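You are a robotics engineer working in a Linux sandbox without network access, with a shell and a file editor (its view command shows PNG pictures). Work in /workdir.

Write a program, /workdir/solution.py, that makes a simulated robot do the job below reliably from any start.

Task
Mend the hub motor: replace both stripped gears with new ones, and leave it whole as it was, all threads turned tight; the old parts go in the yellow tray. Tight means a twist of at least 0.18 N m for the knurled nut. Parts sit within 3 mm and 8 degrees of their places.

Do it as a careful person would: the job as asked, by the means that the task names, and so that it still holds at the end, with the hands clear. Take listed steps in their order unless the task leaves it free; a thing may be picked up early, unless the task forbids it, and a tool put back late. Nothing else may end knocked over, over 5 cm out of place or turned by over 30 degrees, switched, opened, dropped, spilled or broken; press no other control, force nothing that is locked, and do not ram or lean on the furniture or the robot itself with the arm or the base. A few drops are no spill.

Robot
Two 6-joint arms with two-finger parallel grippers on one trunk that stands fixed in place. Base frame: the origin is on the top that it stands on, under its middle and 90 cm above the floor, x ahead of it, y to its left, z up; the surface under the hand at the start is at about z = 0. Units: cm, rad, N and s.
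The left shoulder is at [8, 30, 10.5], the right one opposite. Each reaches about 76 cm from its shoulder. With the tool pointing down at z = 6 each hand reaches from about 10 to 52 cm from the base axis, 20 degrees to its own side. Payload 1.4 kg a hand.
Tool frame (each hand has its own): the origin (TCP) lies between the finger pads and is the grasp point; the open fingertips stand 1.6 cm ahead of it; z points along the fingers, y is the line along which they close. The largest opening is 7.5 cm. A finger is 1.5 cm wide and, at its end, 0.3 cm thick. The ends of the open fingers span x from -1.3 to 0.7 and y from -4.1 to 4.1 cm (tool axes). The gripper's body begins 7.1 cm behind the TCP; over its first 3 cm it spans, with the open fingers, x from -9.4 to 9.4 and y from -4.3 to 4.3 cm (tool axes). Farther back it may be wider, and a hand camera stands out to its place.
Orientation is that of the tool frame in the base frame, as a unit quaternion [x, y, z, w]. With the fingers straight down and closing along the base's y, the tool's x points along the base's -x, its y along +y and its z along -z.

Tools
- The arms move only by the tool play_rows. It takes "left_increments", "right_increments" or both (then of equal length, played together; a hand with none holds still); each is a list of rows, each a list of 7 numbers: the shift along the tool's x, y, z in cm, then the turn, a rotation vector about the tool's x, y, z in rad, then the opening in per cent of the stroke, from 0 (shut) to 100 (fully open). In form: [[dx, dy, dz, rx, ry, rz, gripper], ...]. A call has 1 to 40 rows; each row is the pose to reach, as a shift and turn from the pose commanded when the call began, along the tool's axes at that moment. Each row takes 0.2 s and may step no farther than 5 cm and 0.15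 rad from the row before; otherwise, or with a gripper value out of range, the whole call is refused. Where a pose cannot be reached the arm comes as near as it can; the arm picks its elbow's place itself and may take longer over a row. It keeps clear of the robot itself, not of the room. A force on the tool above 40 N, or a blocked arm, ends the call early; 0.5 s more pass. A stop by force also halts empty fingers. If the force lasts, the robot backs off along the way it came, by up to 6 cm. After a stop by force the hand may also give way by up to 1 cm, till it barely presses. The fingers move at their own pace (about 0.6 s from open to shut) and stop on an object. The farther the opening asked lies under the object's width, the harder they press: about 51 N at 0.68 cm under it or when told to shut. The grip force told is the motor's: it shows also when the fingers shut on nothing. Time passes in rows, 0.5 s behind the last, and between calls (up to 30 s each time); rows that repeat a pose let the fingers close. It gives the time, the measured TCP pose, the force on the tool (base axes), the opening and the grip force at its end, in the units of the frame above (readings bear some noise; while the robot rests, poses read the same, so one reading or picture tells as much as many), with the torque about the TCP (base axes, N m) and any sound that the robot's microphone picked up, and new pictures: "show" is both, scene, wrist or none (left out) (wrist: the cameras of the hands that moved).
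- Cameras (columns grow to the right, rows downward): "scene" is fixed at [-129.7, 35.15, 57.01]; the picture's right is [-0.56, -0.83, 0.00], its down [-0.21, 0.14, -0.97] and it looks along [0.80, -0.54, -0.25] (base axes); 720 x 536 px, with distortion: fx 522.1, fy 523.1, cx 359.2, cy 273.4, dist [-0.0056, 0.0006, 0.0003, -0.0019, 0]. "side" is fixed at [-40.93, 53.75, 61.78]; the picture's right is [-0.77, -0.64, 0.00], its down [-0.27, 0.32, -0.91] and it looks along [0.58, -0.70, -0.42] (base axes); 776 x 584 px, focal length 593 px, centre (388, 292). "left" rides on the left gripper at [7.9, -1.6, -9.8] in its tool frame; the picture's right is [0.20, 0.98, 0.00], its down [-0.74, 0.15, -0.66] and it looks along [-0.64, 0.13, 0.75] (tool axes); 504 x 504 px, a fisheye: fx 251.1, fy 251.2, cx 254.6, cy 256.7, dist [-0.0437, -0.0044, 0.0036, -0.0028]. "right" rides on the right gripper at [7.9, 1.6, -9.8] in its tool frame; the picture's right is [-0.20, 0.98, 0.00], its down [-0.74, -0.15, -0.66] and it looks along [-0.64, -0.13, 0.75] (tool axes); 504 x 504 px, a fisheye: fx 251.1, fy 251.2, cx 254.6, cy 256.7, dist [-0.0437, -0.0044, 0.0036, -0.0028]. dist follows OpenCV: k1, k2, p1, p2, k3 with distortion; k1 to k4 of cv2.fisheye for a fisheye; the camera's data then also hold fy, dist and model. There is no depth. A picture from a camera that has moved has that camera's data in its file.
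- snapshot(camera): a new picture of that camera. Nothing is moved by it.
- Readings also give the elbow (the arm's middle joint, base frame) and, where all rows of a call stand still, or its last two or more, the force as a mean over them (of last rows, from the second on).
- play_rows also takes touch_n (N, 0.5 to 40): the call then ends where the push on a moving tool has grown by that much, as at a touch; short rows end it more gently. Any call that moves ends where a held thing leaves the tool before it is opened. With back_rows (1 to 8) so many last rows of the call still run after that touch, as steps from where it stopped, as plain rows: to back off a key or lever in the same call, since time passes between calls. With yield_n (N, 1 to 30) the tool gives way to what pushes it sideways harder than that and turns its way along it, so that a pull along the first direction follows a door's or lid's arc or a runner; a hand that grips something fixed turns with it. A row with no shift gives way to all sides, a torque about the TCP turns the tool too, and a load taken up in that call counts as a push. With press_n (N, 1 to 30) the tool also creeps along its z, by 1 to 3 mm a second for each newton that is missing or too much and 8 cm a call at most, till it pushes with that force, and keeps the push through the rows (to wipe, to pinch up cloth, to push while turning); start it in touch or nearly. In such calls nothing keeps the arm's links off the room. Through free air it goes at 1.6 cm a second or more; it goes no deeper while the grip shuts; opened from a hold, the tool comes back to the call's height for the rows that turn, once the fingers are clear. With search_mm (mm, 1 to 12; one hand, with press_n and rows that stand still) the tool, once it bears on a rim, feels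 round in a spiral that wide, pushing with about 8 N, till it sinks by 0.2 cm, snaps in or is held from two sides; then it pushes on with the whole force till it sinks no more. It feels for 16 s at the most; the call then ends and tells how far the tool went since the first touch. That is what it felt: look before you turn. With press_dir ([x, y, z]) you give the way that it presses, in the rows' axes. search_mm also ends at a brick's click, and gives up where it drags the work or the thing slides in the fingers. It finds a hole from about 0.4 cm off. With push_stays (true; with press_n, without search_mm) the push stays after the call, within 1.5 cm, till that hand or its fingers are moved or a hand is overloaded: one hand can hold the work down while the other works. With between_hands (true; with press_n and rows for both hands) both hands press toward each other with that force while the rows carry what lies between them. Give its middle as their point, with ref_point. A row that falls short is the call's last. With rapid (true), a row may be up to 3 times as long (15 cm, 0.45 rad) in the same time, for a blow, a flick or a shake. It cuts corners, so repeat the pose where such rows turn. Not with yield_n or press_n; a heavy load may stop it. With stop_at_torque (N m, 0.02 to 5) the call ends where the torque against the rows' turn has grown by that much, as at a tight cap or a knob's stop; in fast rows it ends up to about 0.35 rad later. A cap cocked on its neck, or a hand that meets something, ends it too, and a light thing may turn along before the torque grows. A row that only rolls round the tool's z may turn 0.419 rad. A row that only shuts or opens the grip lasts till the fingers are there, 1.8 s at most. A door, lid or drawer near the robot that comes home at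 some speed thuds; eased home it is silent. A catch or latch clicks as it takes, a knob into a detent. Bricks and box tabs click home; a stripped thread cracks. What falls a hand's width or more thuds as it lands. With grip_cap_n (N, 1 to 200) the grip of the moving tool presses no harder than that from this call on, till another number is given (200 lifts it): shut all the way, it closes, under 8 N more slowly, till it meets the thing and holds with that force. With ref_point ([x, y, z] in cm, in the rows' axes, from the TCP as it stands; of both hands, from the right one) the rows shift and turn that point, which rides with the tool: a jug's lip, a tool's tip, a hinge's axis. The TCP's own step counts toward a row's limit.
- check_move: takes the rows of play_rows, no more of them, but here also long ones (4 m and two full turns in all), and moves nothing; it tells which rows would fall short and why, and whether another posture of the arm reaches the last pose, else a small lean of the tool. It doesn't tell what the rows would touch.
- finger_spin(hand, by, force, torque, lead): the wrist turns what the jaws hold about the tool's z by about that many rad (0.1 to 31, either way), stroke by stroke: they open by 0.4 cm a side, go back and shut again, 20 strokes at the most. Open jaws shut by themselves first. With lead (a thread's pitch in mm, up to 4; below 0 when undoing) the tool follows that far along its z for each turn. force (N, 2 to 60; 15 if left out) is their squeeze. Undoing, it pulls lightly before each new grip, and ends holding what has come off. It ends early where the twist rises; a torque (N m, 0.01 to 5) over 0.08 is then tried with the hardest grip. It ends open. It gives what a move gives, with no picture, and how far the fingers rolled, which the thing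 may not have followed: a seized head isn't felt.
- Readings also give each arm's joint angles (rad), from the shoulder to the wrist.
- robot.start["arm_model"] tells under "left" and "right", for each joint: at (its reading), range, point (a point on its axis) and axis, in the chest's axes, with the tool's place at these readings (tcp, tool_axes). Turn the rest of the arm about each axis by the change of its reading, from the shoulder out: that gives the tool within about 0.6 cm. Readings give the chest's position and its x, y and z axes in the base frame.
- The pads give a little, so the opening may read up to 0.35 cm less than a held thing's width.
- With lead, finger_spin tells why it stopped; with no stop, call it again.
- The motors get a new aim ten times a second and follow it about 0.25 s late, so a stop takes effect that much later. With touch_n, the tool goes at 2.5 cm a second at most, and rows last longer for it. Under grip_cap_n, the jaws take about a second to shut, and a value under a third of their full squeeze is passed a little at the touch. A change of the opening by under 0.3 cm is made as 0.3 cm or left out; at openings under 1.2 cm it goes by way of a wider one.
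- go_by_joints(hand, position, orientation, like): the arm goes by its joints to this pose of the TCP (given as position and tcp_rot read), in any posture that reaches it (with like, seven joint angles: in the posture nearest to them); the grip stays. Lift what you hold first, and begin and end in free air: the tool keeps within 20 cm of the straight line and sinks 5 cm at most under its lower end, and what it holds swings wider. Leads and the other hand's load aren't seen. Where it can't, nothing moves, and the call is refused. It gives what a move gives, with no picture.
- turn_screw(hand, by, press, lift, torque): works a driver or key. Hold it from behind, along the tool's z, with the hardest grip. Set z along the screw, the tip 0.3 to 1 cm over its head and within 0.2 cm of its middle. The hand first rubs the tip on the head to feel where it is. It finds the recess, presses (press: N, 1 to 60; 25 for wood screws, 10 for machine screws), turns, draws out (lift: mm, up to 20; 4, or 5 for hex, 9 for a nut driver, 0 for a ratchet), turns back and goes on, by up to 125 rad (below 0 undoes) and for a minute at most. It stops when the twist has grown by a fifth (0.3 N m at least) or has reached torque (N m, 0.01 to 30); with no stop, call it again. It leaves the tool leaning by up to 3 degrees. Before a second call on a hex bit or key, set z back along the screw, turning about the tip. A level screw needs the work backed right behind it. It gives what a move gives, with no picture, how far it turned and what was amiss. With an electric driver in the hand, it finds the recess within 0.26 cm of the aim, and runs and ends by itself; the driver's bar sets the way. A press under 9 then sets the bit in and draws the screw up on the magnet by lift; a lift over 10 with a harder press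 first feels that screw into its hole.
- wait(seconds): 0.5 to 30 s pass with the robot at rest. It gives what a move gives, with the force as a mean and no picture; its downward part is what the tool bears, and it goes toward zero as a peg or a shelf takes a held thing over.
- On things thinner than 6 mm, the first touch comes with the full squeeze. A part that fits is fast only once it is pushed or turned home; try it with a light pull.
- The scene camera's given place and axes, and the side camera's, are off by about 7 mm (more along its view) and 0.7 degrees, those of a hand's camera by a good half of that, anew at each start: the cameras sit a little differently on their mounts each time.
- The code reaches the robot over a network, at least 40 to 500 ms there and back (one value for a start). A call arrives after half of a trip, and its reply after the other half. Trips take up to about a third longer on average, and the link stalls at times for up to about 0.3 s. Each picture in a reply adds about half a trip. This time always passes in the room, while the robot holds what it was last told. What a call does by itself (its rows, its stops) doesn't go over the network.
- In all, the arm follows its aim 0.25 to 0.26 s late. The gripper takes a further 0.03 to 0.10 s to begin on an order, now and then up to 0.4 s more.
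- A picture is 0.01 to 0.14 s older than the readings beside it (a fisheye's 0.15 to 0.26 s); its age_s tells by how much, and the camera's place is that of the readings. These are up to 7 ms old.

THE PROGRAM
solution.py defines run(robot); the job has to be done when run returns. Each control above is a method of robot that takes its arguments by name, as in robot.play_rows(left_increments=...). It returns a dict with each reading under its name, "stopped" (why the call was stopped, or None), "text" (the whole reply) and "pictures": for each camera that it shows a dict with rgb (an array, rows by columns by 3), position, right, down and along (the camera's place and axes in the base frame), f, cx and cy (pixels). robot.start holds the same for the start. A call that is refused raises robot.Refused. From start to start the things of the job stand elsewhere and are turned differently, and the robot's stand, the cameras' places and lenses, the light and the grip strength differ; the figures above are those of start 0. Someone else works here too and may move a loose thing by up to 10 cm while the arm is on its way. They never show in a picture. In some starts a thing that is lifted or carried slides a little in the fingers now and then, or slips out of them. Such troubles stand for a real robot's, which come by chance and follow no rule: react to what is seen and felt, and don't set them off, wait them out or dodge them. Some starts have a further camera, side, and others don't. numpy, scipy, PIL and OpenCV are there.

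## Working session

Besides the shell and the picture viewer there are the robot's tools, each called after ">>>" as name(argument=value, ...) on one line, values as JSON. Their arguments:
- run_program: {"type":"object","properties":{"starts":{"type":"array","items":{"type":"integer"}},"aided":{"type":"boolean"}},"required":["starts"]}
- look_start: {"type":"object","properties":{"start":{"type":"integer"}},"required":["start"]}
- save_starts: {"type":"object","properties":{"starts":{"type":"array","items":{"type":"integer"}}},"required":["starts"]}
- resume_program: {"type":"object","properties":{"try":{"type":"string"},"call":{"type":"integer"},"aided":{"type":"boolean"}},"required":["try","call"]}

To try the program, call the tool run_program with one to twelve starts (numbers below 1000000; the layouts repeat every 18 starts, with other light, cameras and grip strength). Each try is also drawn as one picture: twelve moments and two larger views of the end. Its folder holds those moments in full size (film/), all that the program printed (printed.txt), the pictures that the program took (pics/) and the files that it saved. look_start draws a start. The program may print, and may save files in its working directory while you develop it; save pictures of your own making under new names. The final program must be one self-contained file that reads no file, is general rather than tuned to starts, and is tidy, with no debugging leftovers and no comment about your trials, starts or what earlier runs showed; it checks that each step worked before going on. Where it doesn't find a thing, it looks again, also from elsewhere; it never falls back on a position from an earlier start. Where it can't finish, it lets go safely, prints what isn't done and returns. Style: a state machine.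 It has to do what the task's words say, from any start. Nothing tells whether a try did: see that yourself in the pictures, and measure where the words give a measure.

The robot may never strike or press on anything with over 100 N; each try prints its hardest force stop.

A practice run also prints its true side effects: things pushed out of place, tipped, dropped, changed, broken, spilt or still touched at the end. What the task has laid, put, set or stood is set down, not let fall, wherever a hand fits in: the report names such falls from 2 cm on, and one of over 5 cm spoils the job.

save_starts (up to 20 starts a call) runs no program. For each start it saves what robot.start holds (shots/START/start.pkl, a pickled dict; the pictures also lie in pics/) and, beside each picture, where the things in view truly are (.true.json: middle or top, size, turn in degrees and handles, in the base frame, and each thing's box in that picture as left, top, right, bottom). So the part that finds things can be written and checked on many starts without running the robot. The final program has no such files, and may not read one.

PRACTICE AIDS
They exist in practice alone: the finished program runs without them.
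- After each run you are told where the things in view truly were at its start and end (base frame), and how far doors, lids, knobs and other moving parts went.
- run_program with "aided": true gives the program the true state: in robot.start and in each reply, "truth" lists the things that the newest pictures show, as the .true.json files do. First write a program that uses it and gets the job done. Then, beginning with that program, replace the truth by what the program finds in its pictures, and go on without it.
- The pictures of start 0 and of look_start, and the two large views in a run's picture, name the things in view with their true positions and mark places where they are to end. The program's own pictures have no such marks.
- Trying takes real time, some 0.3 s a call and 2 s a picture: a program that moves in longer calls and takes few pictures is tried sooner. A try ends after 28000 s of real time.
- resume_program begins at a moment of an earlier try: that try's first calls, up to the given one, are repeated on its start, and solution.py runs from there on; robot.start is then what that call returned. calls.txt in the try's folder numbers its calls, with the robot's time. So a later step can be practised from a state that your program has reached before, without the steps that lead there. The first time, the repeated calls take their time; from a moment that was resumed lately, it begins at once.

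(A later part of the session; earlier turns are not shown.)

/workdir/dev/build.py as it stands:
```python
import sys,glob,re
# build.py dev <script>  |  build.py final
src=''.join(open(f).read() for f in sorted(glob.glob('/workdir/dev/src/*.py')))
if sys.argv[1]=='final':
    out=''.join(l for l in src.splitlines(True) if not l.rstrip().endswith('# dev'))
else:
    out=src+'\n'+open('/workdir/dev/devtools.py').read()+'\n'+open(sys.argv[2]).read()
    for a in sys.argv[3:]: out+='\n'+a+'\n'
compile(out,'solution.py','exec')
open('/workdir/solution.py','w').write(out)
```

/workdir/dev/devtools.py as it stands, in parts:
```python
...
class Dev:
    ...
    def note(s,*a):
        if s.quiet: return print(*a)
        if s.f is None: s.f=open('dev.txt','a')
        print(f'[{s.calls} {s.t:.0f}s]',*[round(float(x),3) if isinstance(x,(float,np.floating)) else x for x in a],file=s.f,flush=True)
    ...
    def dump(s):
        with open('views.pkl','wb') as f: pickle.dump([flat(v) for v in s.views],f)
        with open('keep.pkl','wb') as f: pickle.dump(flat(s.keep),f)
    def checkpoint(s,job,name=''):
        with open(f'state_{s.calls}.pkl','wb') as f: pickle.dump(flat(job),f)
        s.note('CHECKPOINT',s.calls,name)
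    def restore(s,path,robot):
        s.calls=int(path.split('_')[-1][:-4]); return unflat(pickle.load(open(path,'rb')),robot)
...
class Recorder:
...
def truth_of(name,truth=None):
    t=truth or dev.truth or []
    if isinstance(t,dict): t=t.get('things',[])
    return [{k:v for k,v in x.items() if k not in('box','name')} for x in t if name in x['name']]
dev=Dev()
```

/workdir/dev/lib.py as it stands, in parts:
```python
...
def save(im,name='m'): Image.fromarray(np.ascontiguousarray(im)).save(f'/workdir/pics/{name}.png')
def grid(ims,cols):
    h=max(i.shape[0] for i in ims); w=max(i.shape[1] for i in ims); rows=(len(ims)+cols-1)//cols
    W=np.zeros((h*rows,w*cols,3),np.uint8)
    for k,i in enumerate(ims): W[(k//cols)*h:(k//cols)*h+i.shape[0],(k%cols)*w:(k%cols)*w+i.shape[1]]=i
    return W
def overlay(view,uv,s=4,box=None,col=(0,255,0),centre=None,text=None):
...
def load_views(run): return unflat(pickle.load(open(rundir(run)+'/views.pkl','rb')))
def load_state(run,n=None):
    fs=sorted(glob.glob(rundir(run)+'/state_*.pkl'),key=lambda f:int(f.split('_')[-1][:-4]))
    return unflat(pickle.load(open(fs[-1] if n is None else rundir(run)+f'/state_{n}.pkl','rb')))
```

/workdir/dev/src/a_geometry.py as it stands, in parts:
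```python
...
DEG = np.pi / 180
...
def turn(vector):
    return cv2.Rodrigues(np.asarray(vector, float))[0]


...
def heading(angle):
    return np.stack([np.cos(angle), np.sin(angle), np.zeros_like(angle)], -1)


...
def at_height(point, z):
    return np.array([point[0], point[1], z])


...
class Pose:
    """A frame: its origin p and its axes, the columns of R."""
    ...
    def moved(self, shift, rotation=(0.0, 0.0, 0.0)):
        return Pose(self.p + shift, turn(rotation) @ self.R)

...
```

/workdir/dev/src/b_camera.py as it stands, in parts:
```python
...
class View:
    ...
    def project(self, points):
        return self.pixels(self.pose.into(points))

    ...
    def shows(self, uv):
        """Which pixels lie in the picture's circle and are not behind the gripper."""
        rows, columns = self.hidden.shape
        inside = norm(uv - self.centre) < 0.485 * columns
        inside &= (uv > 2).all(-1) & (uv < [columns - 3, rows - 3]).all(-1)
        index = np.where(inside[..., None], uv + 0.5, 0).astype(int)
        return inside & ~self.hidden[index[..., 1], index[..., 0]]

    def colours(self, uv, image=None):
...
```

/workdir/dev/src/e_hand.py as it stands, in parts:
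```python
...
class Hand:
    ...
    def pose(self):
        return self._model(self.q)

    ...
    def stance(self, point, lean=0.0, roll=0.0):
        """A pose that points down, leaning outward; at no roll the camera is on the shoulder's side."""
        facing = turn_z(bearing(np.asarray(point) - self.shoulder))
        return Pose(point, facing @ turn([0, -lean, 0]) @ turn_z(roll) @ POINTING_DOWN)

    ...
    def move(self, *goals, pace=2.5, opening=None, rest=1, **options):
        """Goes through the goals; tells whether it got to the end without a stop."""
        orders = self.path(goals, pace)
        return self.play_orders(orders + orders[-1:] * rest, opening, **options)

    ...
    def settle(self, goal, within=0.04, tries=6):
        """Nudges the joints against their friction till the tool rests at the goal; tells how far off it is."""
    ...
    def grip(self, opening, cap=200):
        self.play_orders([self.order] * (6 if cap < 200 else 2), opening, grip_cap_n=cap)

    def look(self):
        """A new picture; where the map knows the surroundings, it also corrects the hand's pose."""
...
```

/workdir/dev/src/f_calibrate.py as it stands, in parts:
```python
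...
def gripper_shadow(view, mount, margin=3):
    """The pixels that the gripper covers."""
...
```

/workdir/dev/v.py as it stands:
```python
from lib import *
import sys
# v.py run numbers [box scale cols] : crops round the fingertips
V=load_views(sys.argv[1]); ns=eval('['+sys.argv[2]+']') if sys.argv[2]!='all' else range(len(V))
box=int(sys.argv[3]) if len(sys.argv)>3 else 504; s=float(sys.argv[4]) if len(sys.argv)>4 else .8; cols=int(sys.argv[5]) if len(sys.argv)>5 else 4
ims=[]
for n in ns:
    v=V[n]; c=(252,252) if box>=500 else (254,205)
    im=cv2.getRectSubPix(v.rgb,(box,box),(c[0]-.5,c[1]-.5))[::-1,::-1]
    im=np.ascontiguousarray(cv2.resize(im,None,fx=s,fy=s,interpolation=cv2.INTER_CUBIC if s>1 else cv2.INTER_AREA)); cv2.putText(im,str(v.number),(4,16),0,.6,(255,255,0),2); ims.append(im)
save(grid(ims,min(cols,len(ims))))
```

```bash
cd /workdir/runs; d=$(ls -d * | tail -1); echo $d; cat $d/dev.txt; tail -3 $d/calls.txt
```

```text
007_start0
[30 49s]   at [32.05  6.37 12.95] lag [ 0.42 -0.09 -0.92] [0.1 0.3 0.3] F [ 4.5 -3.6  2.5] Tz 0.06 w 4.2 0.1  
[31 49s] look 38 [-0.36 -0.38 -0.16  0.07  0.02 -0.09]
[31 49s]   view 0
[32 51s]   at [32.06  6.38 11.94] lag [ 0.35  0.17 -1.11] [0.2 0.3 0.2] F [ 2.7 -1.4  1.3] Tz -0.01 w 4.2 0.0  
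[33 51s] look 27 [-0.26  0.06 -0.05  0.12  0.06 -0.11]
[33 51s]   view 1
[34 53s]   at [31.97  6.35 12.03] lag [-0.14 -0.07 -1.21] [0.1 0.3 0.2] F [ 1.6 -1.7  0.9] Tz 0.0 w 4.2 0.1  
[35 55s]   at [31.97  6.35 12.03] lag [ 0.16  0.32 -1.24] [0.  0.3 0.2] F [0.2 1.2 0.2] Tz 0.05 w 2.83 23.7  
[36 55s] look 36 [-0.05  0.47 -0.29  0.05  0.05 -0.01]
[36 55s]   view 2
[37 57s]   at [32.07  6.37 12.08] lag [ 0.11 -0.31  0.08] [-0.1 -0.2 -0.9] F [-1.6  1.4 -0.1] Tz -0.1 w 2.83 23.2  
[38 58s]   at [32.05  6.35 12.06] lag [ 0.31 -0.18  0.24] [-0.  -0.1 -0.6] F [-0.2  1.7 -0.3] Tz -0.06 w 2.83 23.3  
[39 59s]   at [32.03  6.36 12.09] lag [0.23 0.07 0.47] [-0.  -0.2 -0.9] F [-1.7  1.6  0. ] Tz -0.08 w 2.83 23.4  
[40 60s]   at [32.02  6.35 12.08] lag [0.35 0.2  0.35] [ 0.1 -0.4 -0.7] F [-0.7  1.8 -0.3] Tz -0.04 w 2.83 23.5  
[41 62s]   at [32.03  6.34 12.1 ] lag [0.9  0.51 0.57] [ 0.  -0.4 -0.7] F [-1.1  1.5  0. ] Tz -0.09 w 2.83 23.9  
[42 64s]   at [32.07  6.52 12.12] lag [0.44 1.61 0.83] [ 0.3 -0.4 -1. ] F [-1.2  0.5  0.8] Tz -0.06 w 2.83 23.5  
[43 67s]   at [31.98  6.51 12.12] lag [-0.41  1.42  1.01] [ 0.6 -0.  -0.9] F [-4.7  3.9 -1.7] Tz -0.11 w 2.83 23.0  
[44 70s]   at [31.93  6.56 12.14] lag [-0.92  1.9   0.86] [ 0.4 -0.1 -0.9] F [ 2.5 -0.4  2. ] Tz -0.04 w 2.83 23.2  
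[45 70s] look 47 [-0.88  0.2  -0.28  0.16 -0.04 -0.11]
[45 70s]   view 3
[45 70s] [{'centre': [31.8, 6.3, 12.0], 'size': [3.0, 3.0, 1.1], 'yaw': 109.0, 'tilt': 0, 'foot_top_z': [11.5, 12.6]}] [{'centre': [31.8, 6.3, 7.3], 'size': [12.4, 12.4, 11.3], 'yaw': -90.0, 'tilt': 0, 'foot_top_z': [1.6, 12.9]}] [{'centre': [31.8, 6.3, 8.6], 'size': [11.6, 11.6, 3.6], 'yaw': -90.0, 'tilt': 0, 'foot_top_z': [6.8, 10.4]}]
[46 71s]   at [32.01  6.36 12.12] lag [-0.67  1.68  0.81] [ 0.4 -0.1 -0.3] F [ 0.8 -0.9  0. ] Tz -0.02 w 4.24 0.1  
[47 78s]   at [32.13  6.47 11.95] lag [-0.05 -0.47 -1.13] [0.3 0.3 0.3] F [ 1.6 -1.5  1.8] Tz 0.02 w 4.24 0.1  
[48 79s]   at [32.02  6.37 11.95] lag [-0.04  0.06 -0.82] [0.2 0.2 0.5] F [ 1.2 -1.7  0.5] Tz 0.0 w 4.24 0.0  
[49 79s] look 30 [-0.31  0.17 -0.26  0.08  0.09  0.05]
[49 79s]   view 4
[50 81s]   at [32.    6.37 12.  ] lag [-0.26  0.04 -1.25] [0.  0.3 0.5] F [ 1.3 -0.8  0.7] Tz 0.05 w 4.24 0.1  
[51 84s]   at [31.97  6.37 12.03] lag [-0.5   0.1  -0.93] [0.1 0.2 0.1] F [-2.2  3.  -0.1] Tz 0.02 w 2.86 23.4  
[52 87s]   at [32.06  6.45 12.14] lag [1.59 2.28 0.74] [ 0.6 -0.4 -0.6] F [ 3.4 -2.7  2.8] Tz -0.06 w 2.85 23.2  
[53 91s]   at [31.93  6.6  12.13] lag [-0.9   2.34  1.21] [ 0.9  0.  -0.7] F [ 2.5 -0.5  2.5] Tz -0.08 w 2.85 22.4  
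[54 91s] look 56 [-0.43  0.69 -0.09  0.15 -0.01 -0.11]
[54 91s]   view 5
[54 91s] [{'centre': [31.8, 6.3, 12.1], 'size': [3.0, 3.0, 1.1], 'yaw': -51.0, 'tilt': 0, 'foot_top_z': [11.6, 12.7]}] [{'centre': [31.8, 6.3, 7.3], 'size': [12.4, 12.4, 11.3], 'yaw': -90.0, 'tilt': 0, 'foot_top_z': [1.6, 12.9]}] [{'centre': [31.8, 6.3, 8.6], 'size': [11.6, 11.6, 3.6], 'yaw': -90.0, 'tilt': 0, 'foot_top_z': [6.8, 10.4]}]
[55 93s]   at [31.99  6.27 12.09] lag [-1.21  0.65  0.38] [ 0.4  0.2 -0.5] F [ 0.7 -1.3  1.3] Tz -0.05 w 4.25 0.1  
[56 100s]   at [32.17  6.51 11.97] lag [ 0.57 -0.02 -0.94] [0.3 0.3 0.5] F [ 4.1 -5.   2.3] Tz 0.06 w 4.25 0.1  
[57 101s]   at [32.03  6.4  11.95] lag [ 0.1   0.28 -0.81] [0.1 0.2 0.3] F [ 1.9 -1.7  0.5] Tz 0.01 w 4.25 0.1  
[58 101s] look 32 [-0.16 -0.14 -0.48  0.15  0.04 -0.1 ]
[58 101s]   view 6
[59 102s]   at [31.98  6.39 11.97] lag [-0.34  0.51 -1.68] [-0.   0.4  0.3] F [ 0.3 -0.5 -1.6] Tz 0.0 w 4.25 0.0  
[60 104s]   at [31.97  6.37 11.97] lag [-0.68  0.69 -2.45] [-0.1  0.5  0.2] F [ 0.3  0.6 -0.6] Tz 0.05 w 4.25 0.1  
[61 105s]   at [32.04  6.36 12.05] lag [-0.17  0.87 -2.21] [0.  0.2 0.1] F [-0.6  0.5 -1.1] Tz -0.05 w 4.25 0.0  
[62 107s]   at [32.03  6.37 12.24] lag [-0.03  1.37 -0.37] [0.2 0.3 0.1] F [-0.7  1.  -0.3] Tz -0.04 w 2.84 23.3  
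[63 111s]   at [32.03  6.53 12.27] lag [1.   2.7  2.34] [ 0.4 -0.7 -0.6] F [-1.6  2.2  0.7] Tz -0.09 w 2.84 23.4  
[64 115s]   at [31.89  6.58 12.26] lag [-1.41  2.04  2.23] [ 0.4  0.  -0.6] F [ 2.7 -1.7  3.1] Tz -0.09 w 2.84 23.1  
[65 115s] look 57 [-0.5   0.3   0.05  0.09  0.02 -0.08]
[65 115s]   view 7
[65 115s] [{'centre': [31.8, 6.3, 12.2], 'size': [3.0, 3.0, 1.1], 'yaw': 149.0, 'tilt': 0, 'foot_top_z': [11.7, 12.8]}] [{'centre': [31.8, 6.3, 7.3], 'size': [12.4, 12.4, 11.3], 'yaw': -90.0, 'tilt': 0, 'foot_top_z': [1.6, 12.9]}] [{'centre': [31.8, 6.3, 8.6], 'size': [11.6, 11.6, 3.6], 'yaw': -90.0, 'tilt': 0, 'foot_top_z': [6.8, 10.4]}]
[66 117s]   at [32.    6.31 12.33] lag [-1.16  1.74  2.14] [ 0.3 -0.  -0.6] F [ 0.9 -0.7  1.4] Tz -0.04 w 4.24 0.1  
[67 124s]   at [32.13  6.55 11.94] lag [ 0.07  0.37 -1.15] [0.3 0.4 0.3] F [ 2.1 -2.   1. ] Tz 0.04 w 4.24 0.0  
[68 125s]   at [32.05  6.43 11.95] lag [ 0.3   0.57 -0.9 ] [0.1 0.3 0.3] F [ 1.  -1.2  1.6] Tz 0.02 w 4.24 0.2  
[69 125s] look 41 [-0.39  0.4  -0.34  0.01  0.03 -0.16]
[69 125s]   view 8
[70 126s]   at [31.88  6.43 11.88] lag [-1.3   1.17 -2.63] [0.2 0.8 0.2] F [-0.9  0.7 -0.1] Tz 0.01 w 4.24 0.1  
[71 128s]   at [32.04  6.32 12.07] lag [-0.78  0.89 -2.33] [0.4 0.5 0. ] F [-1.2  2.  -0.9] Tz 0.03 w 4.24 0.1  
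[72 130s]   at [32.    6.37 12.08] lag [-1.21  1.61 -2.16] [0.5 0.6 0.1] F [-1.4  1.8 -0.2] Tz 0.0 w 2.87 23.5  
[73 134s]   at [32.    6.52 12.17] lag [0.91 2.9  0.96] [ 0.6 -0.4 -1. ] F [-1.5  1.9 -1.8] Tz -0.06 w 2.88 23.9  
[74 138s]   at [31.89  6.59 12.15] lag [-1.29  2.21  1.4 ] [ 0.7  0.1 -0.9] F [ 1.7 -0.8  2.7] Tz -0.07 w 2.87 23.7  
[75 138s] look 41 [-0.29  0.25 -0.13  0.15 -0.01 -0.06]
[75 138s]   view 9
[75 138s] [{'centre': [31.8, 6.3, 12.3], 'size': [3.0, 3.0, 1.1], 'yaw': -13.0, 'tilt': 0, 'foot_top_z': [11.8, 12.9]}] [{'centre': [31.8, 6.3, 7.3], 'size': [12.4, 12.4, 11.3], 'yaw': -90.0, 'tilt': 0, 'foot_top_z': [1.6, 12.9]}] [{'centre': [31.8, 6.3, 8.6], 'size': [11.6, 11.6, 3.6], 'yaw': -90.0, 'tilt': 0, 'foot_top_z': [6.8, 10.4]}]
[76 140s]   at [32.09  6.28 12.22] lag [-0.37  1.49  1.34] [ 0.6 -0.1 -0.5] F [ 1.8 -2.   1.3] Tz -0.08 w 4.17 0.2  
[77 146s]   at [32.16  6.53 11.91] lag [ 0.32  0.1  -1.46] [0.2 0.1 0.3] F [ 2.2 -1.7  0.8] Tz 0.01 w 4.17 0.1  
[78 146s] look 32 [-0.18 -0.19 -0.27  0.08  0.04 -0.13]
[78 146s]   view 10
[78 146s] CHECKPOINT 78 
76 139.9 s play_rows
77 146.5 s play_rows
78 146.7 s snapshot
```

```bash
cd /workdir/dev; cat > x3.py <<'E'
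def run(robot):
    robot=Recorder(robot)
    try:
        S=dev.restore('/workdir/runs/007_start0/state_78.pkl',robot); hand,face=S['hand'],S['face']
        top=face+[0,0,3.26]
        at=lambda roll,z=0:hand.stance(top+[0,0,z],0,roll*DEG)
        z=.4; M=dev.motion; dev.motion=lambda *a:None
        for k in range(14):
            hand.move(at(-100,z),rest=1)
            hand.grip(0,25); z0=hand.pose.p[2]
            z+=.105
            hand.move(at(0,z-.05),at(100,z),pace=1); z1=hand.pose.p[2]
            hand.move(at(100,z+.6)); z2=hand.pose.p[2]; F=hand.force
            hand.look(); dev.note(k,z0,z1,z2,F,hand.width,truth_of('nut'))
            if z2-z1>.35: break
            hand.move(at(100,z)); hand.grip(4.2); hand.move(at(0,z),at(-100,z))
        dev.motion=M
        hand.move(at(100,z+1.6)); hand.look()
        dev.checkpoint(S)
    finally:
        dev.dump()
E
python build.py dev x3.py
```

```text
(no output)
```

>>> resume_program(try="007_start0", call=49, aided=true)

```text
start 0: the program ran to its end; ended at 282 s after 79 calls; force stops 0; side effects: motor nut is still touched; picture: runs/008_start0/film.png
truly, at the start (base frame, cm): planet gear middle [23.5, 15.0, 2.2], turned -175.0 degrees; planet gear middle [38.1, 15.9, 2.2], turned 86.0 degrees; motor cover middle [31.8, 6.3, 8.6], turned -90.0 degrees; seal spacer middle [31.8, 6.3, 10.9], turned -90.0 degrees; knurled nut middle [31.8, 6.3, 11.9], turned -90.0 degrees; yellow tray top [36.2, -21.1, 1.6], turned -90.0 degrees; scrap tray middle [36.2, -21.1, 2.7], turned -90.0 degrees; crimp press sliding table middle [54.0, -36.0, 3.8], slid to 12.0 (shut 0.0, open 12.0); wheel hub bearing middle [32.0, -47.0, 4.1], slid to 0.0 (shut 0.0, open 0.7); wheel hub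 middle [32.0, -47.0, 1.9], turned 0.0 degrees; motor shell middle [31.8, 6.3, 7.3], turned -90.0 degrees; programmer speed limit dial middle [59.5, -12.2, 6.6], turned to 0.0 degrees (shut 0.0, open 120.0); crimp press ram middle [66.5, -36.0, 16.7], slid to -0.0 (shut 0.0, open 3.6); pack charger mode dial middle [58.8, 25.3, 7.4], turned to 0.0 degrees (shut 0.0, open 120.0); wheel hub bearing middle [26.0, -56.0, 4.1], slid to 0.0 (shut 0.0, open 0.7); wheel hub middle [26.0, -56.0, 1.9], turned 0.0 degrees
truly, at the end (base frame, cm): planet gear middle [23.5, 15.0, 2.2], turned -175.0 degrees; planet gear middle [38.1, 15.9, 2.2], turned 86.0 degrees; motor cover middle [31.7, 6.3, 8.6], turned -90.0 degrees; seal spacer middle [31.7, 6.3, 10.9], turned -90.0 degrees; knurled nut middle [31.7, 6.4, 14.6], turned -60.0 degrees; yellow tray top [36.2, -21.1, 1.6], turned -90.0 degrees; motor shell middle [31.7, 6.3, 7.3], turned -90.0 degrees; scrap tray middle [36.2, -21.1, 2.7], turned -90.0 degrees; motor leaflet middle [48.2, 3.0, 14.9], turned -90.0 degrees; motor repair board middle [31.4, -1.9, 1.4], turned -90.0 degrees; crimp press sliding table middle [54.0, -36.0, 3.8], slid to 12.0 (shut 0.0, open 12.0); wheel hub bearing middle [32.0, -47.0, 4.1], slid to 0.0 (shut 0.0, open 0.7); wheel hub middle [32.0, -47.0, 1.9], turned 0.0 degrees; programmer speed limit dial middle [59.5, -12.2, 6.6], turned to 0.0 degrees (shut 0.0, open 120.0); crimp press ram middle [66.5, -36.0, 16.7], slid to -0.0 (shut 0.0, open 3.6); wheel hub bearing middle [26.0, -56.0, 4.1], slid to 0.0 (shut 0.0, open 0.7)
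truly, parts that move: crimp press sliding table slides from 0 (shut) to 120 (open) mm: 120 at the start, 120 to 120 on the way, 120 at the end; wheel hub bearing slides from 0 (shut) to 7 (open) mm: 0 at the start, 0 to 0 on the way, 0 at the end; programmer speed limit dial turns from 0 (shut) to 120 (open) degrees: 0 at the start, 0 to 0 on the way, 0 at the end; crimp press ram slides from 0 (shut) to 36 (open) mm: -0 at the start, -0 to -0 on the way, -0 at the end; pack charger mode dial turns from 0 (shut) to 120 (open) degrees: 0 at the start, 0 to 0 on the way, 0 at the end
```

```bash
cd /workdir/runs; d=$(ls -d * | tail -1); echo $d; grep -v 'view\|look' $d/dev.txt; head -3 $d/calls.txt; tail -3 $d/calls.txt; head -3 007*/calls.txt;  tail -2 007*/calls.txt
```

```text
008_start0
[83 91s] 0 12.445 12.524 12.587 [-2.2  3.2 -1. ] 2.85 [{'centre': [31.8, 6.3, 12.1], 'size': [3.0, 3.0, 1.1], 'yaw': -51.0, 'tilt': 0, 'foot_top_z': [11.6, 12.7]}]
[91 112s] 1 12.487 12.578 12.614 [-4.   0.7  0. ] 2.84 [{'centre': [31.8, 6.3, 12.2], 'size': [3.0, 3.0, 1.1], 'yaw': 149.0, 'tilt': 0, 'foot_top_z': [11.7, 12.8]}]
[99 133s] 2 12.514 12.611 12.652 [-3.5  2.3  0. ] 2.86 [{'centre': [31.8, 6.3, 12.3], 'size': [3.0, 3.0, 1.1], 'yaw': -13.0, 'tilt': 0, 'foot_top_z': [11.8, 12.9]}]
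[107 154s] 3 12.658 12.723 12.768 [-2.5  1.4 -1.5] 2.83 [{'centre': [31.8, 6.3, 12.4], 'size': [3.0, 3.0, 1.1], 'yaw': -174.0, 'tilt': 0, 'foot_top_z': [11.9, 13.0]}]
[115 175s] 4 12.701 12.811 12.831 [-2.1  1.1 -1. ] 2.84 [{'centre': [31.7, 6.3, 12.5], 'size': [3.0, 3.0, 1.1], 'yaw': 24.0, 'tilt': 0, 'foot_top_z': [12.0, 13.1]}]
[123 196s] 5 12.735 12.816 12.852 [-3.   2.3 -1. ] 2.83 [{'centre': [31.7, 6.3, 12.6], 'size': [3.0, 3.0, 1.1], 'yaw': -136.0, 'tilt': 0, 'foot_top_z': [12.1, 13.2]}]
[131 217s] 6 12.921 13.068 13.088 [-3.7  1.3 -1.5] 2.83 [{'centre': [31.7, 6.3, 12.7], 'size': [3.0, 3.0, 1.1], 'yaw': 63.0, 'tilt': 0, 'foot_top_z': [12.2, 13.3]}]
[139 238s] 7 13.066 13.177 13.195 [-3.5  0.6 -1.5] 2.85 [{'centre': [31.7, 6.3, 12.8], 'size': [3.0, 3.0, 1.1], 'yaw': -97.0, 'tilt': 0, 'foot_top_z': [12.3, 13.4]}]
[147 259s] 8 13.118 13.249 13.27 [-3.   0.6 -0.6] 2.84 [{'centre': [31.7, 6.3, 12.9], 'size': [3.0, 3.0, 1.1], 'yaw': 102.0, 'tilt': 0, 'foot_top_z': [12.4, 13.5]}]
[155 280s] 9 13.246 13.367 13.823 [-1.7  0.  -1.6] 2.85 [{'centre': [31.7, 6.4, 13.5], 'size': [3.0, 3.0, 1.1], 'yaw': -60.0, 'tilt': 0, 'foot_top_z': [12.9, 14.0]}]
[156 281s]   at [31.93  6.39 14.99] lag [-0.84  0.27 -1.08] [ 0.4 -0.2 -0.5] F [-1.7  1.1 -0.9] Tz -0.03 w 2.85 23.1  
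[157 281s] CHECKPOINT 157 
1 0.9 s go_by_joints
2 3.6 s play_rows
3 3.8 s snapshot
126 279.8 s snapshot
127 281.2 s play_rows
128 281.4 s snapshot
1 0.9 s go_by_joints
2 3.6 s play_rows
3 3.8 s snapshot
77 146.5 s play_rows
78 146.7 s snapshot
```

```bash
cd /workdir/dev; cat > f8.py <<'E'
from lib import *
V=load_views('006'); S=load_state('006'); face=S['face']; m=S['hand'].mount
xs=np.arange(70,0,-.1); ys=np.arange(70,-30,-.1); G=np.stack(np.meshgrid(xs,ys,indexing='ij')+(np.full((len(xs),len(ys)),face[2]-9.2),),-1)
A=[]
for v in V[1:13]:
    v.hidden=gripper_shadow(v,m); uv=v.project(G); c=v.colours(uv); c[~v.shows(uv)]=np.nan; A.append(c)
im=np.nan_to_num(np.nanmedian(A,0)).clip(0,255).astype(np.uint8)
for x in range(0,70,10): cv2.line(im,(0,(70-x)*10),(1000,(70-x)*10),(255,0,0),1); cv2.putText(im,str(x),(2,(70-x)*10-2),0,.5,(255,0,0),1)
for y in range(-30,70,10): cv2.line(im,((70-y)*10,0),((70-y)*10,700),(255,0,0),1); cv2.putText(im,str(y),((70-y)*10+2,12),0,.5,(255,0,0),1)
save(im)
E
python f8.py 2>/dev/null
```

```text
(no output)
```

View /workdir/pics/m.png

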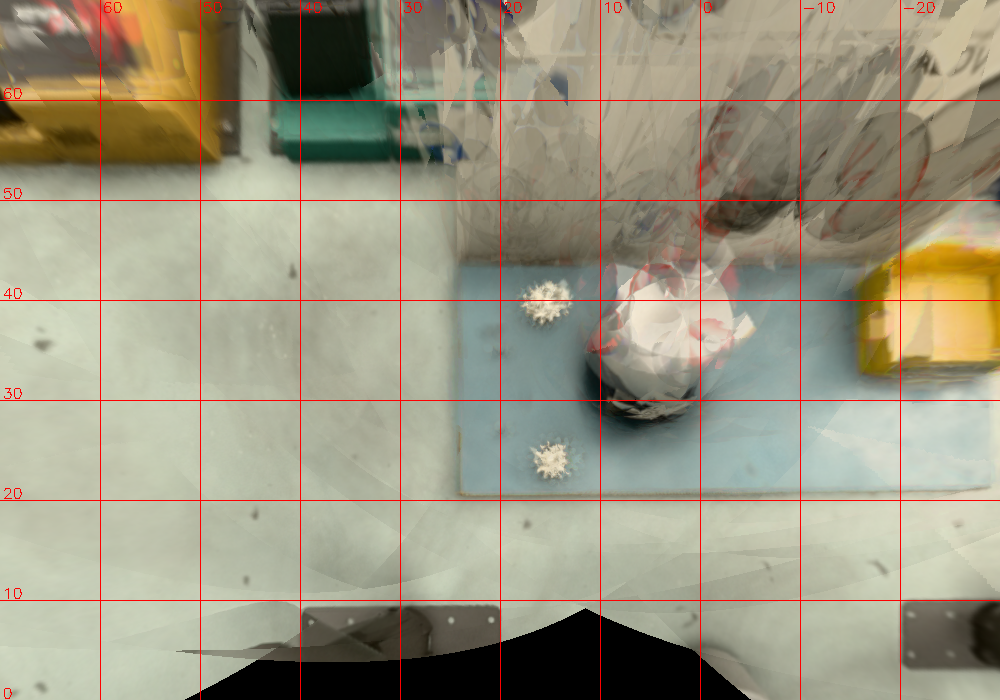

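```bash
cd /workdir/dev; cat > xlib.py <<'E'
def grasp(hand,p,lean,roll):
    R=hand.stance(p,0,roll*DEG).R@turn([0,-lean*DEG,0])
    return Pose(p-R@[0.1,0,0.9],R)
def up(P,z): return P.moved([0,0,z])
def put(hand,goal,over=.35,opening=1.2):
    hand.move(up(goal,1.0)); hand.look(); hand.move(up(goal,.3),pace=.5); hand.move(up(goal,-over),pace=.3); dev.note('PUT at',hand.pose.p[2]-goal.p[2])
    hand.look(); hand.move(Pose(hand.pose.p,goal.R)); hand.grip(hand.width+opening); hand.move(up(goal,4),pace=1); hand.look()
def take(hand,goal,width,cap,high=3):
    hand.move(up(goal,high),opening=width+1.3); hand.look(); hand.move(goal,pace=1); hand.look(); hand.settle(goal,.06,3); hand.grip(0,cap); hand.look()
E
cat xlib.py > x4.py; cat >> x4.py <<'E'
def run(robot):
    robot=Recorder(robot)
    try:
        S=dev.restore('/workdir/runs/008_start0/state_157.pkl',robot); hand,face=S['hand'],S['face']; dev.calls=128
        b=face[2]-9.2; ax=lambda z:at_height(face,b+z)
        hand.move(hand.stance([24,20,15],0,60*DEG),hand.stance([22,36,8],0,0))
        put(hand,hand.stance([22,36,b+1.5],0,0),.5); dev.note(truth_of('nut'))
        hand.move(hand.stance([24,28,15],5*DEG,0),grasp(hand,ax(15.5),12,0)); hand.look()
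        g=grasp(hand,ax(11.2),12,0); take(hand,g,2.4,15)
        hand.move(up(g,3.2),pace=.5); hand.look(); dev.note(truth_of('spacer'))
        hand.move(grasp(hand,[26,26,14],12,0)); put(hand,grasp(hand,np.array([29,33,b+.8]),12,0)); dev.note(truth_of('spacer'))
        hand.move(hand.stance([28,28,15],12*DEG,0),grasp(hand,ax(15.5),15,0)); hand.look()
        g=grasp(hand,ax(10.0),15,0); take(hand,g,3.6,40)
        dev.checkpoint(S)
        hand.move(up(g,1),pace=.3); hand.look(); hand.move(up(g,3),pace=.5); hand.look(); hand.move(up(g,7),pace=.7); hand.look(); dev.note(truth_of('cover'))
        hand.move(grasp(hand,[34,30,16],15,0),grasp(hand,[38,42,10],15,0)); put(hand,grasp(hand,np.array([38,42,b+3.2]),15,0)); dev.note(truth_of('cover'))
        hand.move(hand.stance([34,35,16],12*DEG,0))
        for roll,lean in ((-60,10),(0,12),(60,10)):
            hand.move(hand.stance(ax(16),lean*DEG,roll*DEG),opening=7.5); hand.look()
        dev.note(truth_of(''))
        dev.checkpoint(S)
    finally:
        dev.dump()
E
python build.py dev x4.py
```

```text
(no output)
```

>>> resume_program(try="008_start0", call=128, aided=true)

```text
start 0: the program ran to its end; ended at 374 s after 65 calls; force stops 0; side effects: none; picture: runs/009_start0/film.png
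truly, at the start (base frame, cm): planet gear middle [23.5, 15.0, 2.2], turned -175.0 degrees; planet gear middle [38.1, 15.9, 2.2], turned 86.0 degrees; motor cover middle [31.8, 6.3, 8.6], turned -90.0 degrees; seal spacer middle [31.8, 6.3, 10.9], turned -90.0 degrees; knurled nut middle [31.8, 6.3, 11.9], turned -90.0 degrees; yellow tray top [36.2, -21.1, 1.6], turned -90.0 degrees; scrap tray middle [36.2, -21.1, 2.7], turned -90.0 degrees; crimp press sliding table middle [54.0, -36.0, 3.8], slid to 12.0 (shut 0.0, open 12.0); wheel hub bearing middle [32.0, -47.0, 4.1], slid to 0.0 (shut 0.0, open 0.7); wheel hub middle [32.0, -47.0, 1.9], turned 0.0 degrees; motor shell middle [31.8, 6.3, 7.3], turned -90.0 degrees; programmer speed limit dial middle [59.5, -12.2, 6.6], turned to 0.0 degrees (shut 0.0, open 120.0); crimp press ram middle [66.5, -36.0, 16.7], slid to -0.0 (shut 0.0, open 3.6); pack charger mode dial middle [58.8, 25.3, 7.4], turned to 0.0 degrees (shut 0.0, open 120.0); wheel hub bearing middle [26.0, -56.0, 4.1], slid to 0.0 (shut 0.0, open 0.7); wheel hub middle [26.0, -56.0, 1.9], turned 0.0 degrees
truly, at the end (base frame, cm): planet gear middle [31.7, 3.3, 6.4], turned -90.0 degrees; planet gear middle [23.5, 15.0, 2.2], turned -175.0 degrees; planet gear middle [38.1, 15.9, 2.2], turned 86.0 degrees; gear retainer middle [31.7, 6.3, 8.0], turned -90.0 degrees; motor cover middle [37.9, 41.3, 1.8], turned -29.0 degrees; seal spacer middle [29.0, 32.8, 0.5], turned -44.0 degrees; knurled nut middle [22.2, 35.9, 0.6], turned -97.0 degrees; stripped gear middle [29.3, 7.7, 6.4], turned -38.0 degrees; yellow tray top [36.2, -21.1, 1.6], turned -90.0 degrees; motor shell middle [31.7, 6.3, 7.3], turned -90.0 degrees; scrap tray middle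 [36.2, -21.1, 2.7], turned -90.0 degrees; motor leaflet middle [48.2, 3.0, 14.9], turned -90.0 degrees; motor repair board middle [31.4, -1.9, 1.4], turned -90.0 degrees; crimp press sliding table middle [54.0, -36.0, 3.8], slid to 12.0 (shut 0.0, open 12.0); wheel hub bearing middle [32.0, -47.0, 4.1], slid to 0.0 (shut 0.0, open 0.7); wheel hub middle [32.0, -47.0, 1.9], turned 0.0 degrees
truly, parts that move: crimp press sliding table slides from 0 (shut) to 120 (open) mm: 120 at the start, 120 to 120 on the way, 120 at the end; wheel hub bearing slides from 0 (shut) to 7 (open) mm: 0 at the start, 0 to 0 on the way, 0 at the end; programmer speed limit dial turns from 0 (shut) to 120 (open) degrees: 0 at the start, 0 to 0 on the way, 0 at the end; crimp press ram slides from 0 (shut) to 36 (open) mm: -0 at the start, -0 to -0 on the way, -0 at the end; pack charger mode dial turns from 0 (shut) to 120 (open) degrees: 0 at the start, 0 to 0 on the way, 0 at the end; service bench left top drawer slides from 0 (shut) to 368 (open) mm: 0 at the start, 0 to 0 on the way, 0 at the end; load tester load button slides from 0 (shut) to 3 (open) mm: -0 at the start, -0 to -0 on the way, -0 at the end; pack charger start button slides from 0 (shut) to 3 (open) mm: -0 at the start, -0 to -0 on the way, -0 at the end
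```

```bash
cd /workdir/runs; d=$(ls -d * | tail -1); echo $d; grep -v 'view' $d/dev.txt | cut -c1-900; cd ../dev; python v.py $d all 240 1.1 6
```

```text
009_start0
[129 286s]   at [21.99 35.85  8.07] lag [ 0.17 -1.85  0.54] [ 0.3 -0.1 -0.5] F [1.7 0.7 1.7] Tz 0.0 w 2.85 23.2  
[130 287s]   at [22.07 35.89  2.26] lag [ 0.69 -1.13  1.86] [ 0.3 -0.3 -0.3] F [-0.3  0.2  1.4] Tz 0.01 w 2.85 23.4  
[131 287s] look 24 [-0.62 -0.54 -0.15 -0.11  0.06 -0.15]
[132 289s]   at [22.13 35.88  1.58] lag [ 1.   -0.81  1.92] [-0.1 -0.1 -0.2] F [ 0.3 -0.3  0.9] Tz 0.02 w 2.85 23.0  
[133 290s]   at [22.07 35.9   1.13] lag [ 0.83 -1.17  5.67] [-0.  -0.2 -0.3] F [ 1.  -0.5  5.8] Tz -0.03 w 2.85 23.6  
[133 290s] PUT at 0.047
[134 290s] look 17 [-1.07 -1.03 -0.05 -0.14  0.06 -0.14]
[135 292s]   at [21.98 35.84  1.13] lag [-0.38 -0.81  0.13] [-0.1  0.1 -0.5] F [-0.3 -0.2  0.2] Tz -0.01 w 2.85 22.7  
[136 293s]   at [22.08 35.73  1.16] lag [ 0.6  -1.93  0.37] [-0.6 -0.2 -0.5] F [ 0.5 -0.9  0.3] Tz -0.03 w 4.05 0.1  
[137 295s]   at [22.02 35.72  4.88] lag [ 0.07 -2.54 -2.07] [-0.6  0.2 -0.2] F [ 0.4 -0.5 -1.4] Tz 0.02 w 4.05 0.1  
[138 295s] look 29 [-0.57 -0.63 -0.05 -0.2  -0.12 -0.08]
[138 295s] [{'centre': [22.2, 35.9, 0.6], 'size': [3.0, 3.0, 1.1], 'yaw': -97.0, 'tilt': 0, 'foot_top_z': [0.0, 1.1]}]
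[139 300s]   at [31.86  6.44 16.02] lag [-1.38 -0.44  0.03] [-0.1 -0.   0.2] F [-2.3  2.5 -2.8] Tz 0.06 w 4.05 0.1  
[140 300s] look 108 [-0.08 -0.26 -0.35 -0.   -0.01 -0.04]
[141 301s]   at [31.89  6.35 14.83] lag [-0.57 -0.85  1.46] [-0.2  0.1  0.2] F [ 1.7  0.  -1. ] Tz 0.03 w 3.65 0.0  
[142 301s] look 104 [ 0.38  0.15  0.06 -0.04  0.08  0.08]
[143 304s]   at [31.79  6.35 11.56] lag [-1.61 -0.74 -1.08] [0.1 0.4 0.1] F [ 1.4 -2.   0. ] Tz 0.02 w 3.65 0.0  
[144 304s] look 90 [ 0.29 -0.17  0.03 -0.06  0.04 -0.03]
[145 305s]   at [31.96  6.37 11.63] lag [-1.61 -1.4  -1.64] [ 0.1  0.3 -0.2] F [-4.4  2.7 -2.9] Tz -0.02 w 3.65 0.1  
[146 306s]   at [32.03  6.47 11.72] lag [-1.97 -2.21 -1.27] [ 0.1  0.1 -0.4] F [-1.  -0.7 -0.6] Tz 0.0 w 3.65 0.1  
[147 308s]   at [31.98  6.41 11.72] lag [-1.15 -1.73 -0.86] [ 0.1  0.  -0.4] F [ 0.  -1.2  0.4] Tz -0.03 w 3.65 0.0  
[148 310s]   at [31.98  6.42 11.72] lag [-1.02 -1.55 -0.86] [ 0.2  0.  -0.5] F [-0.4 -0.7  1. ] Tz -0.01 w 2.29 13.7  
[149 310s] look 97 [-0.   -0.49  0.35 -0.02  0.04 -0.17]
[150 313s]   at [31.85  6.36 14.91] lag [-1.06 -0.85 -0.04] [ 0.  -0.3 -0.3] F [-1.6  0.6 -1.8] Tz -0.01 w 2.28 13.3  
[151 313s] look 107 [ 0.42 -0.23 -0.19  0.02  0.02 -0.03]
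[151 313s] [{'centre': [31.6, 6.3, 14.0], 'size': [2.4, 2.4, 1.0], 'yaw': -93.0, 'tilt': 1, 'foot_top_z': [13.5, 14.6]}]
[152 316s]   at [26.11 25.8  15.04] lag [ 1.9  -2.2   1.57] [ 0.4 -0.5 -0.3] F [ 2.1 -1.1  0.4] Tz 0.09 w 2.29 13.3  
[153 319s]   at [28.95 32.8   2.5 ] lag [ 0.44 -1.85  1.94] [ 0.2 -0.2 -0.7] F [-0.5  0.   0.7] Tz 0.0 w 2.29 13.5  
[154 319s] look 27 [-0.66 -1.03 -0.17 -0.14 -0.   -0.28]
[155 320s]   at [28.9  32.78  1.68] lag [-0.26 -1.52  0.92] [-0.1  0.1 -0.5] F [ 0.3 -0.4  2.1] Tz -0.01 w 2.29 12.9  
[156 322s]   at [28.95 32.83  1.38] lag [ 0.4  -1.65  4.69] [-0.2 -0.  -0.4] F [ 0.7 -0.1  5. ] Tz -0.01 w 2.28 12.9  
[156 322s] PUT at 0.097
[157 322s] look 24 [-0.55 -0.67  0.43 -0.03  0.05 -0.12]
[158 324s]   at [28.97 32.86  1.47] lag [ 0.08 -0.72  0.1 ] [-0.  -0.  -0.6] F [-0.9 -1.1  0.3] Tz -0.01 w 2.28 13.6  
[159 325s]   at [28.98 32.85  1.49] lag [ 0.18 -0.9   0.24] [-0.1 -0.  -0.4] F [ 0.3 -0.2  0.3] Tz 0.02 w 3.48 0.1  
[160 327s]   at [28.91 32.84  4.99] lag [ 0.13 -1.42 -3.03] [-0.1  0.2 -0.3] F [ 0.8  0.4 -0.5] Tz 0.02 w 3.48 0.0  
[161 327s] look 45 [-0.43 -0.56 -0.09 -0.14 -0.02 -0.16]
[161 327s] [{'centre': [29.0, 32.8, 0.5], 'size': [2.4, 2.4, 1.0], 'yaw': -44.0, 'tilt': 0, 'foot_top_z': [0.0, 1.0]}]
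[162 331s]   at [31.76  6.49 15.9 ] lag [-1.72  0.35 -0.85] [-0.1 -0.   0.5] F [-2.   1.2 -1.5] Tz 0.03 w 3.48 0.1  
[163 331s] look 121 [ 0.12 -0.18  0.3  -0.05  0.02  0.06]
[164 333s]   at [31.81  6.4  13.49] lag [-0.99 -0.69  0.22] [-0.1  0.2  0.4] F [2.  0.1 1.4] Tz -0.01 w 4.88 0.1  
[165 333s] look 94 [ 0.21 -0.14  0.39 -0.05  0.05 -0.04]
[166 335s]   at [31.84  6.39 10.44] lag [-0.8  -0.7  -0.38] [0.  0.3 0.3] F [ 2.1 -0.7  0.9] Tz 0.03 w 4.88 0.1  
[167 335s] look 89 [ 0.06 -0.28  0.19 -0.08  0.08  0.02]
[168 336s]   at [31.88  6.43 10.47] lag [-1.54 -1.4  -0.52] [ 0.1  0.2 -0.1] F [ 1.9 -1.6  0. ] Tz 0.01 w 4.88 0.0  
[169 339s]   at [31.86  6.44 10.46] lag [-1.21 -0.74 -0.57] [ 0.   0.2 -0.3] F [-1.   1.3  0.2] Tz 0.02 w 3.71 39.4  
[170 339s] look 83 [ 0.07 -0.7   0.55 -0.04  0.07  0.03]
[170 339s] CHECKPOINT 170 
[171 341s]   at [31.84  6.49 10.95] lag [-1.26 -0.27 -5.65] [ 0.6  0.3 -0.6] F [-1.4  2.1 -4.2] Tz -0.06 w 3.71 39.3  
[172 341s] look 81 [ 0.27 -0.12 -0.2   0.    0.02 -0.08]
[173 343s]   at [31.87  6.45 12.86] lag [-0.45 -0.06 -6.23] [ 0.5  0.3 -0.3] F [-0.8  1.6 -3.7] Tz -0.03 w 3.71 39.8  
[174 343s] look 89 [ 0.31 -0.09 -0.28  0.02 -0.01 -0.08]
[175 346s]   at [31.78  6.53 16.9 ] lag [-1.27  1.13 -5.82] [ 1.   0.6 -0. ] F [-2.3  1.9 -4.1] Tz -0.05 w 3.71 39.5  
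[176 346s] look 102 [ 0.27  0.12  0.    0.1  -0.    0.06]
[176 346s] [{'centre': [31.6, 6.4, 15.0], 'size': [11.6, 11.6, 3.6], 'yaw': -91.0, 'tilt': 1, 'foot_top_z': [13.0, 16.9]}]
[177 351s]   at [37.45 41.59 10.4 ] lag [-3.85 -4.08 -4.94] [-0.2  1.3 -0.7] F [-2.  -0.7 -3.6] Tz -0.02 w 3.71 39.0  
[178 352s]   at [37.64 41.62  4.5 ] lag [-2.47 -3.37 -1.82] [-0.   0.8 -0.4] F [ 0.3 -0.5 -2.2] Tz -0.06 w 3.71 39.7  
[179 352s] look 13 [-0.68  0.06 -0.16 -0.01  0.05 -0.07]
[180 354s]   at [37.63 41.59  3.86] lag [-2.45 -3.66 -1.24] [-0.2  0.7 -0.4] F [ 0.8 -0.6 -0.5] Tz 0.01 w 3.71 39.6  
[181 356s]   at [37.64 41.59  3.76] lag [-2.33 -3.17  4.53] [-0.1  0.6 -0.3] F [ 3.4 -0.1  5.6] Tz 0.01 w 3.71 39.5  
[181 356s] PUT at 0.077
[182 356s] look 12 [-0.45 -0.29 -0.18 -0.   -0.03 -0.15]
[183 357s]   at [37.66 41.39  3.79] lag [ 0.17 -1.5   0.02] [-0.   0.2 -0.7] F [-1.4  0.3  0.1] Tz -0.05 w 3.71 39.6  
[184 359s]   at [37.67 41.39  3.79] lag [ 0.17 -1.38  0.02] [-0.1  0.2 -0.5] F [ 0.9 -0.3  1.4] Tz -0.03 w 4.91 0.1  
[185 360s]   at [37.89 41.66  7.27] lag [ 0.01 -2.66 -4.15] [-0.2  0.4 -0.4] F [ 0.8  0.3 -1.4] Tz 0.01 w 4.91 0.0  
[186 360s] look 22 [-0.58 -0.38  0.11 -0.01 -0.03 -0.17]
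[186 360s] [{'centre': [37.9, 41.3, 1.8], 'size': [11.6, 11.6, 3.6], 'yaw': -29.0, 'tilt': 0, 'foot_top_z': [0.0, 3.6]}]
[187 363s]   at [33.93 34.89 15.8 ] lag [-0.68 -1.6  -1.83] [-0.   0.5 -0.3] F [3.8 0.7 0.5] Tz 0.02 w 4.91 0.0  
[188 367s]   at [31.73  6.36 15.54] lag [-2.85 -0.18 -0.58] [-0.1 -0.1 -0.1] F [-1.8  1.8 -0.8] Tz 0.0 w 7.5 0.1  
[189 367s] look 68 [-0.17  0.26 -0.27 -0.07 -0.05 -0.11]
[190 370s]   at [31.72  6.28 15.57] lag [-2.97 -0.96 -0.38] [ 0.3  0.1 -0.7] F [-3.5  2.5 -2.5] Tz -0.1 w 7.5 0.1  
[191 370s] look 108 [-0.24 -0.9   0.18 -0.04  0.1  -0.3 ]
[192 373s]   at [31.98  6.12 15.47] lag [-0.61 -2.3  -0.99] [ 0.3 -0.  -0.6] F [ 1.3 -1.8  0.5] Tz -0.03 w 7.5 0.1  
[193 373s] look 51 [-1.45 -0.68 -0.17 -0.03  0.06 -0.29]
[193 373s] [{'centre': [31.7, 3.3, 6.4], 'size': [3.8, 3.9, 2.0], 'yaw': -90.0, 'tilt': 0, 'foot_top_z': [5.4, 7.4]}, {'centre': [23.5, 15.0, 2.2], 'size': [3.8, 3.9, 2.0], 'yaw': -175.0, 'tilt': 0, 'foot_top_z': [1.2, 3.2]}, {'centre': [38.1, 15.9, 2.2], 'size': [3.8, 3.9, 2.0], 'yaw': 86.0, 'tilt': 0, 'foot_top_z': [1.2, 3.2]}, {'centre': [31.7, 6.3, 8.0], 'size': [7.8, 7.8, 1.3], 'yaw': -90.0, 'tilt': 0, 'foot_top_z': [7.4, 8.6]}, {'centre': [37.9, 41.3, 1.8], 'size': [11.6, 11.6, 3.6], 'yaw': -29.0, 'tilt': 0, 'foot_top_z': [0.0, 3.6]}, {'centre': [29.0, 32.8, 0.5], 'size': [2.4, 2.4, 1.0], 'yaw': -44.0, 'tilt': 0, 'foot_top_z': [0.0, 1.0]}, {'centre': [22.2, 35.9, 0.6], 'size': [3.0, 3.0, 1.1], 'yaw': -97.0, 'tilt': 0, 'foot_top_z': [0.0, 1.1]}, {'centre': [29.3, 7.7, 6.4], 'size': [3.5, 3.9, 2.0], 'yaw': -38.0, 'tilt': 0, 'foot_top_z': [5.4, 7.4]}, {'top': [36.2, -21.1, 1.6], 'size
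[193 373s] CHECKPOINT 193 
```

View /workdir/pics/m.png

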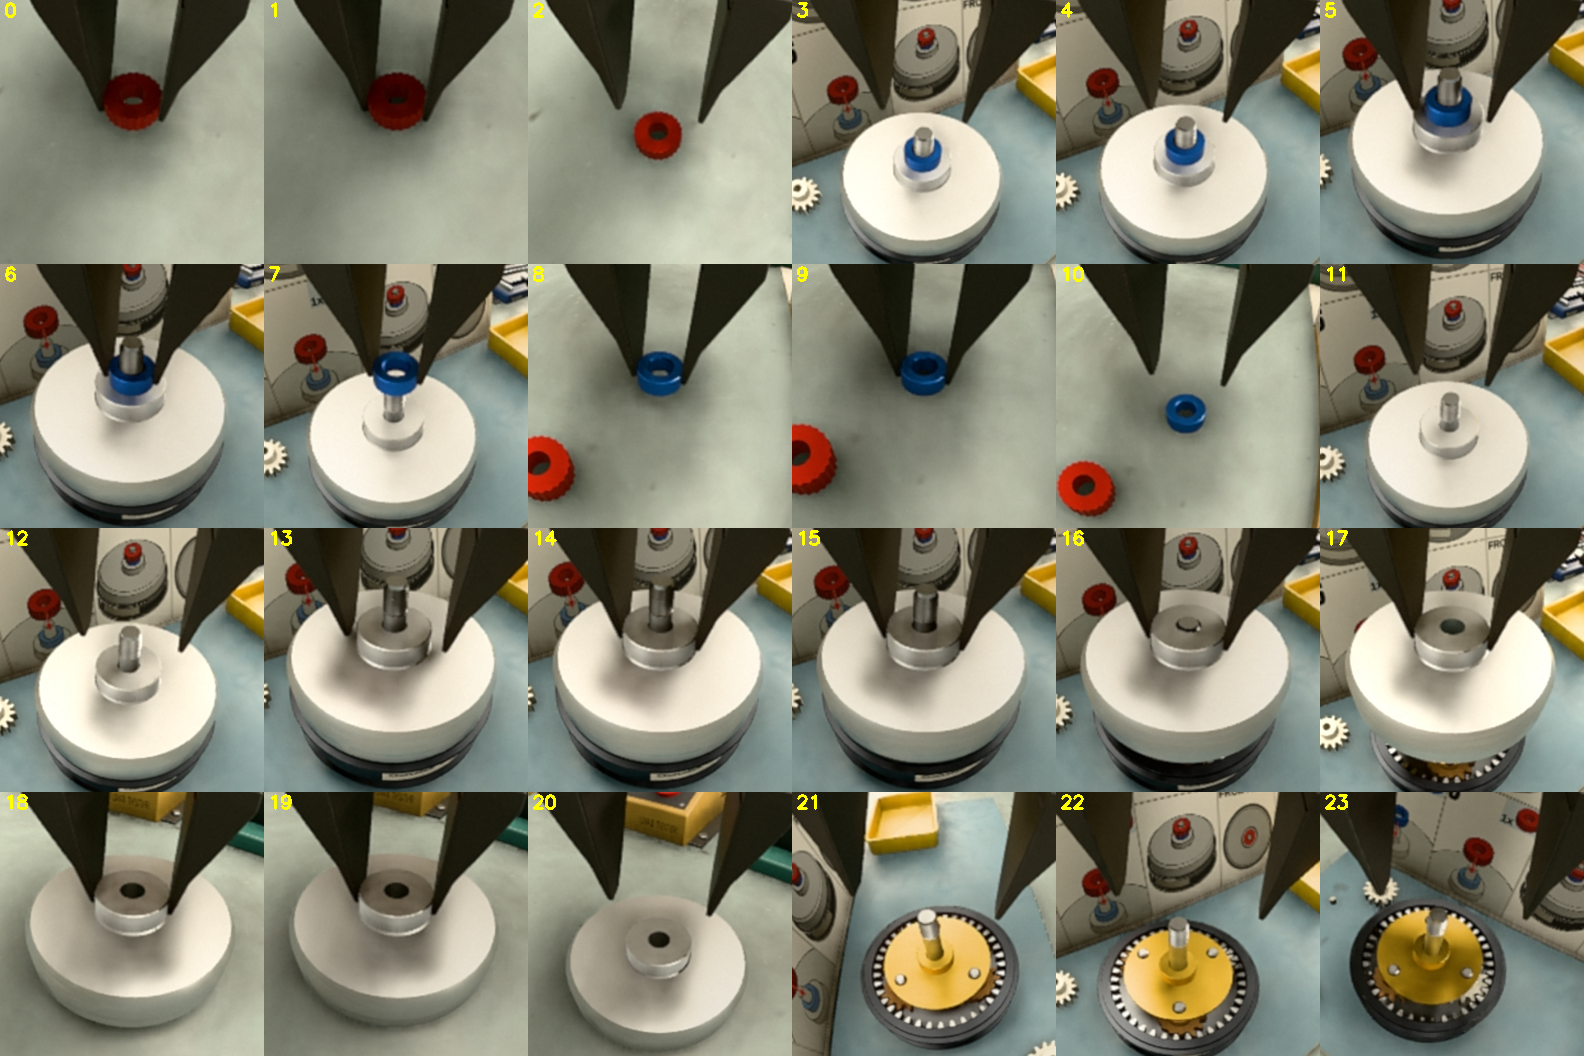

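```bash
cd /workdir/dev; ls ../runs; cat > f9.py <<'E'
from lib import *
V=load_views('009'); S=load_state('009'); face=S['face']; b=face[2]-9.2
ims=[]
for v in V[-3:]:
    ims.append(overlay(v,v.project(at_height(face,b+7.6)+3.9*heading(np.arange(12)*np.pi/6)),4,620,centre=v.project(at_height(face,b+7.6))))
save(grid(ims,3))
E
python f9.py
```

```text
002_start0
003_start0
003_start3
004_start1
004_start2
004_start4
004_start5
004_start6
004_start7
005_start0
005_start4
006_start0
007_start0
008_start0
009_start0
```

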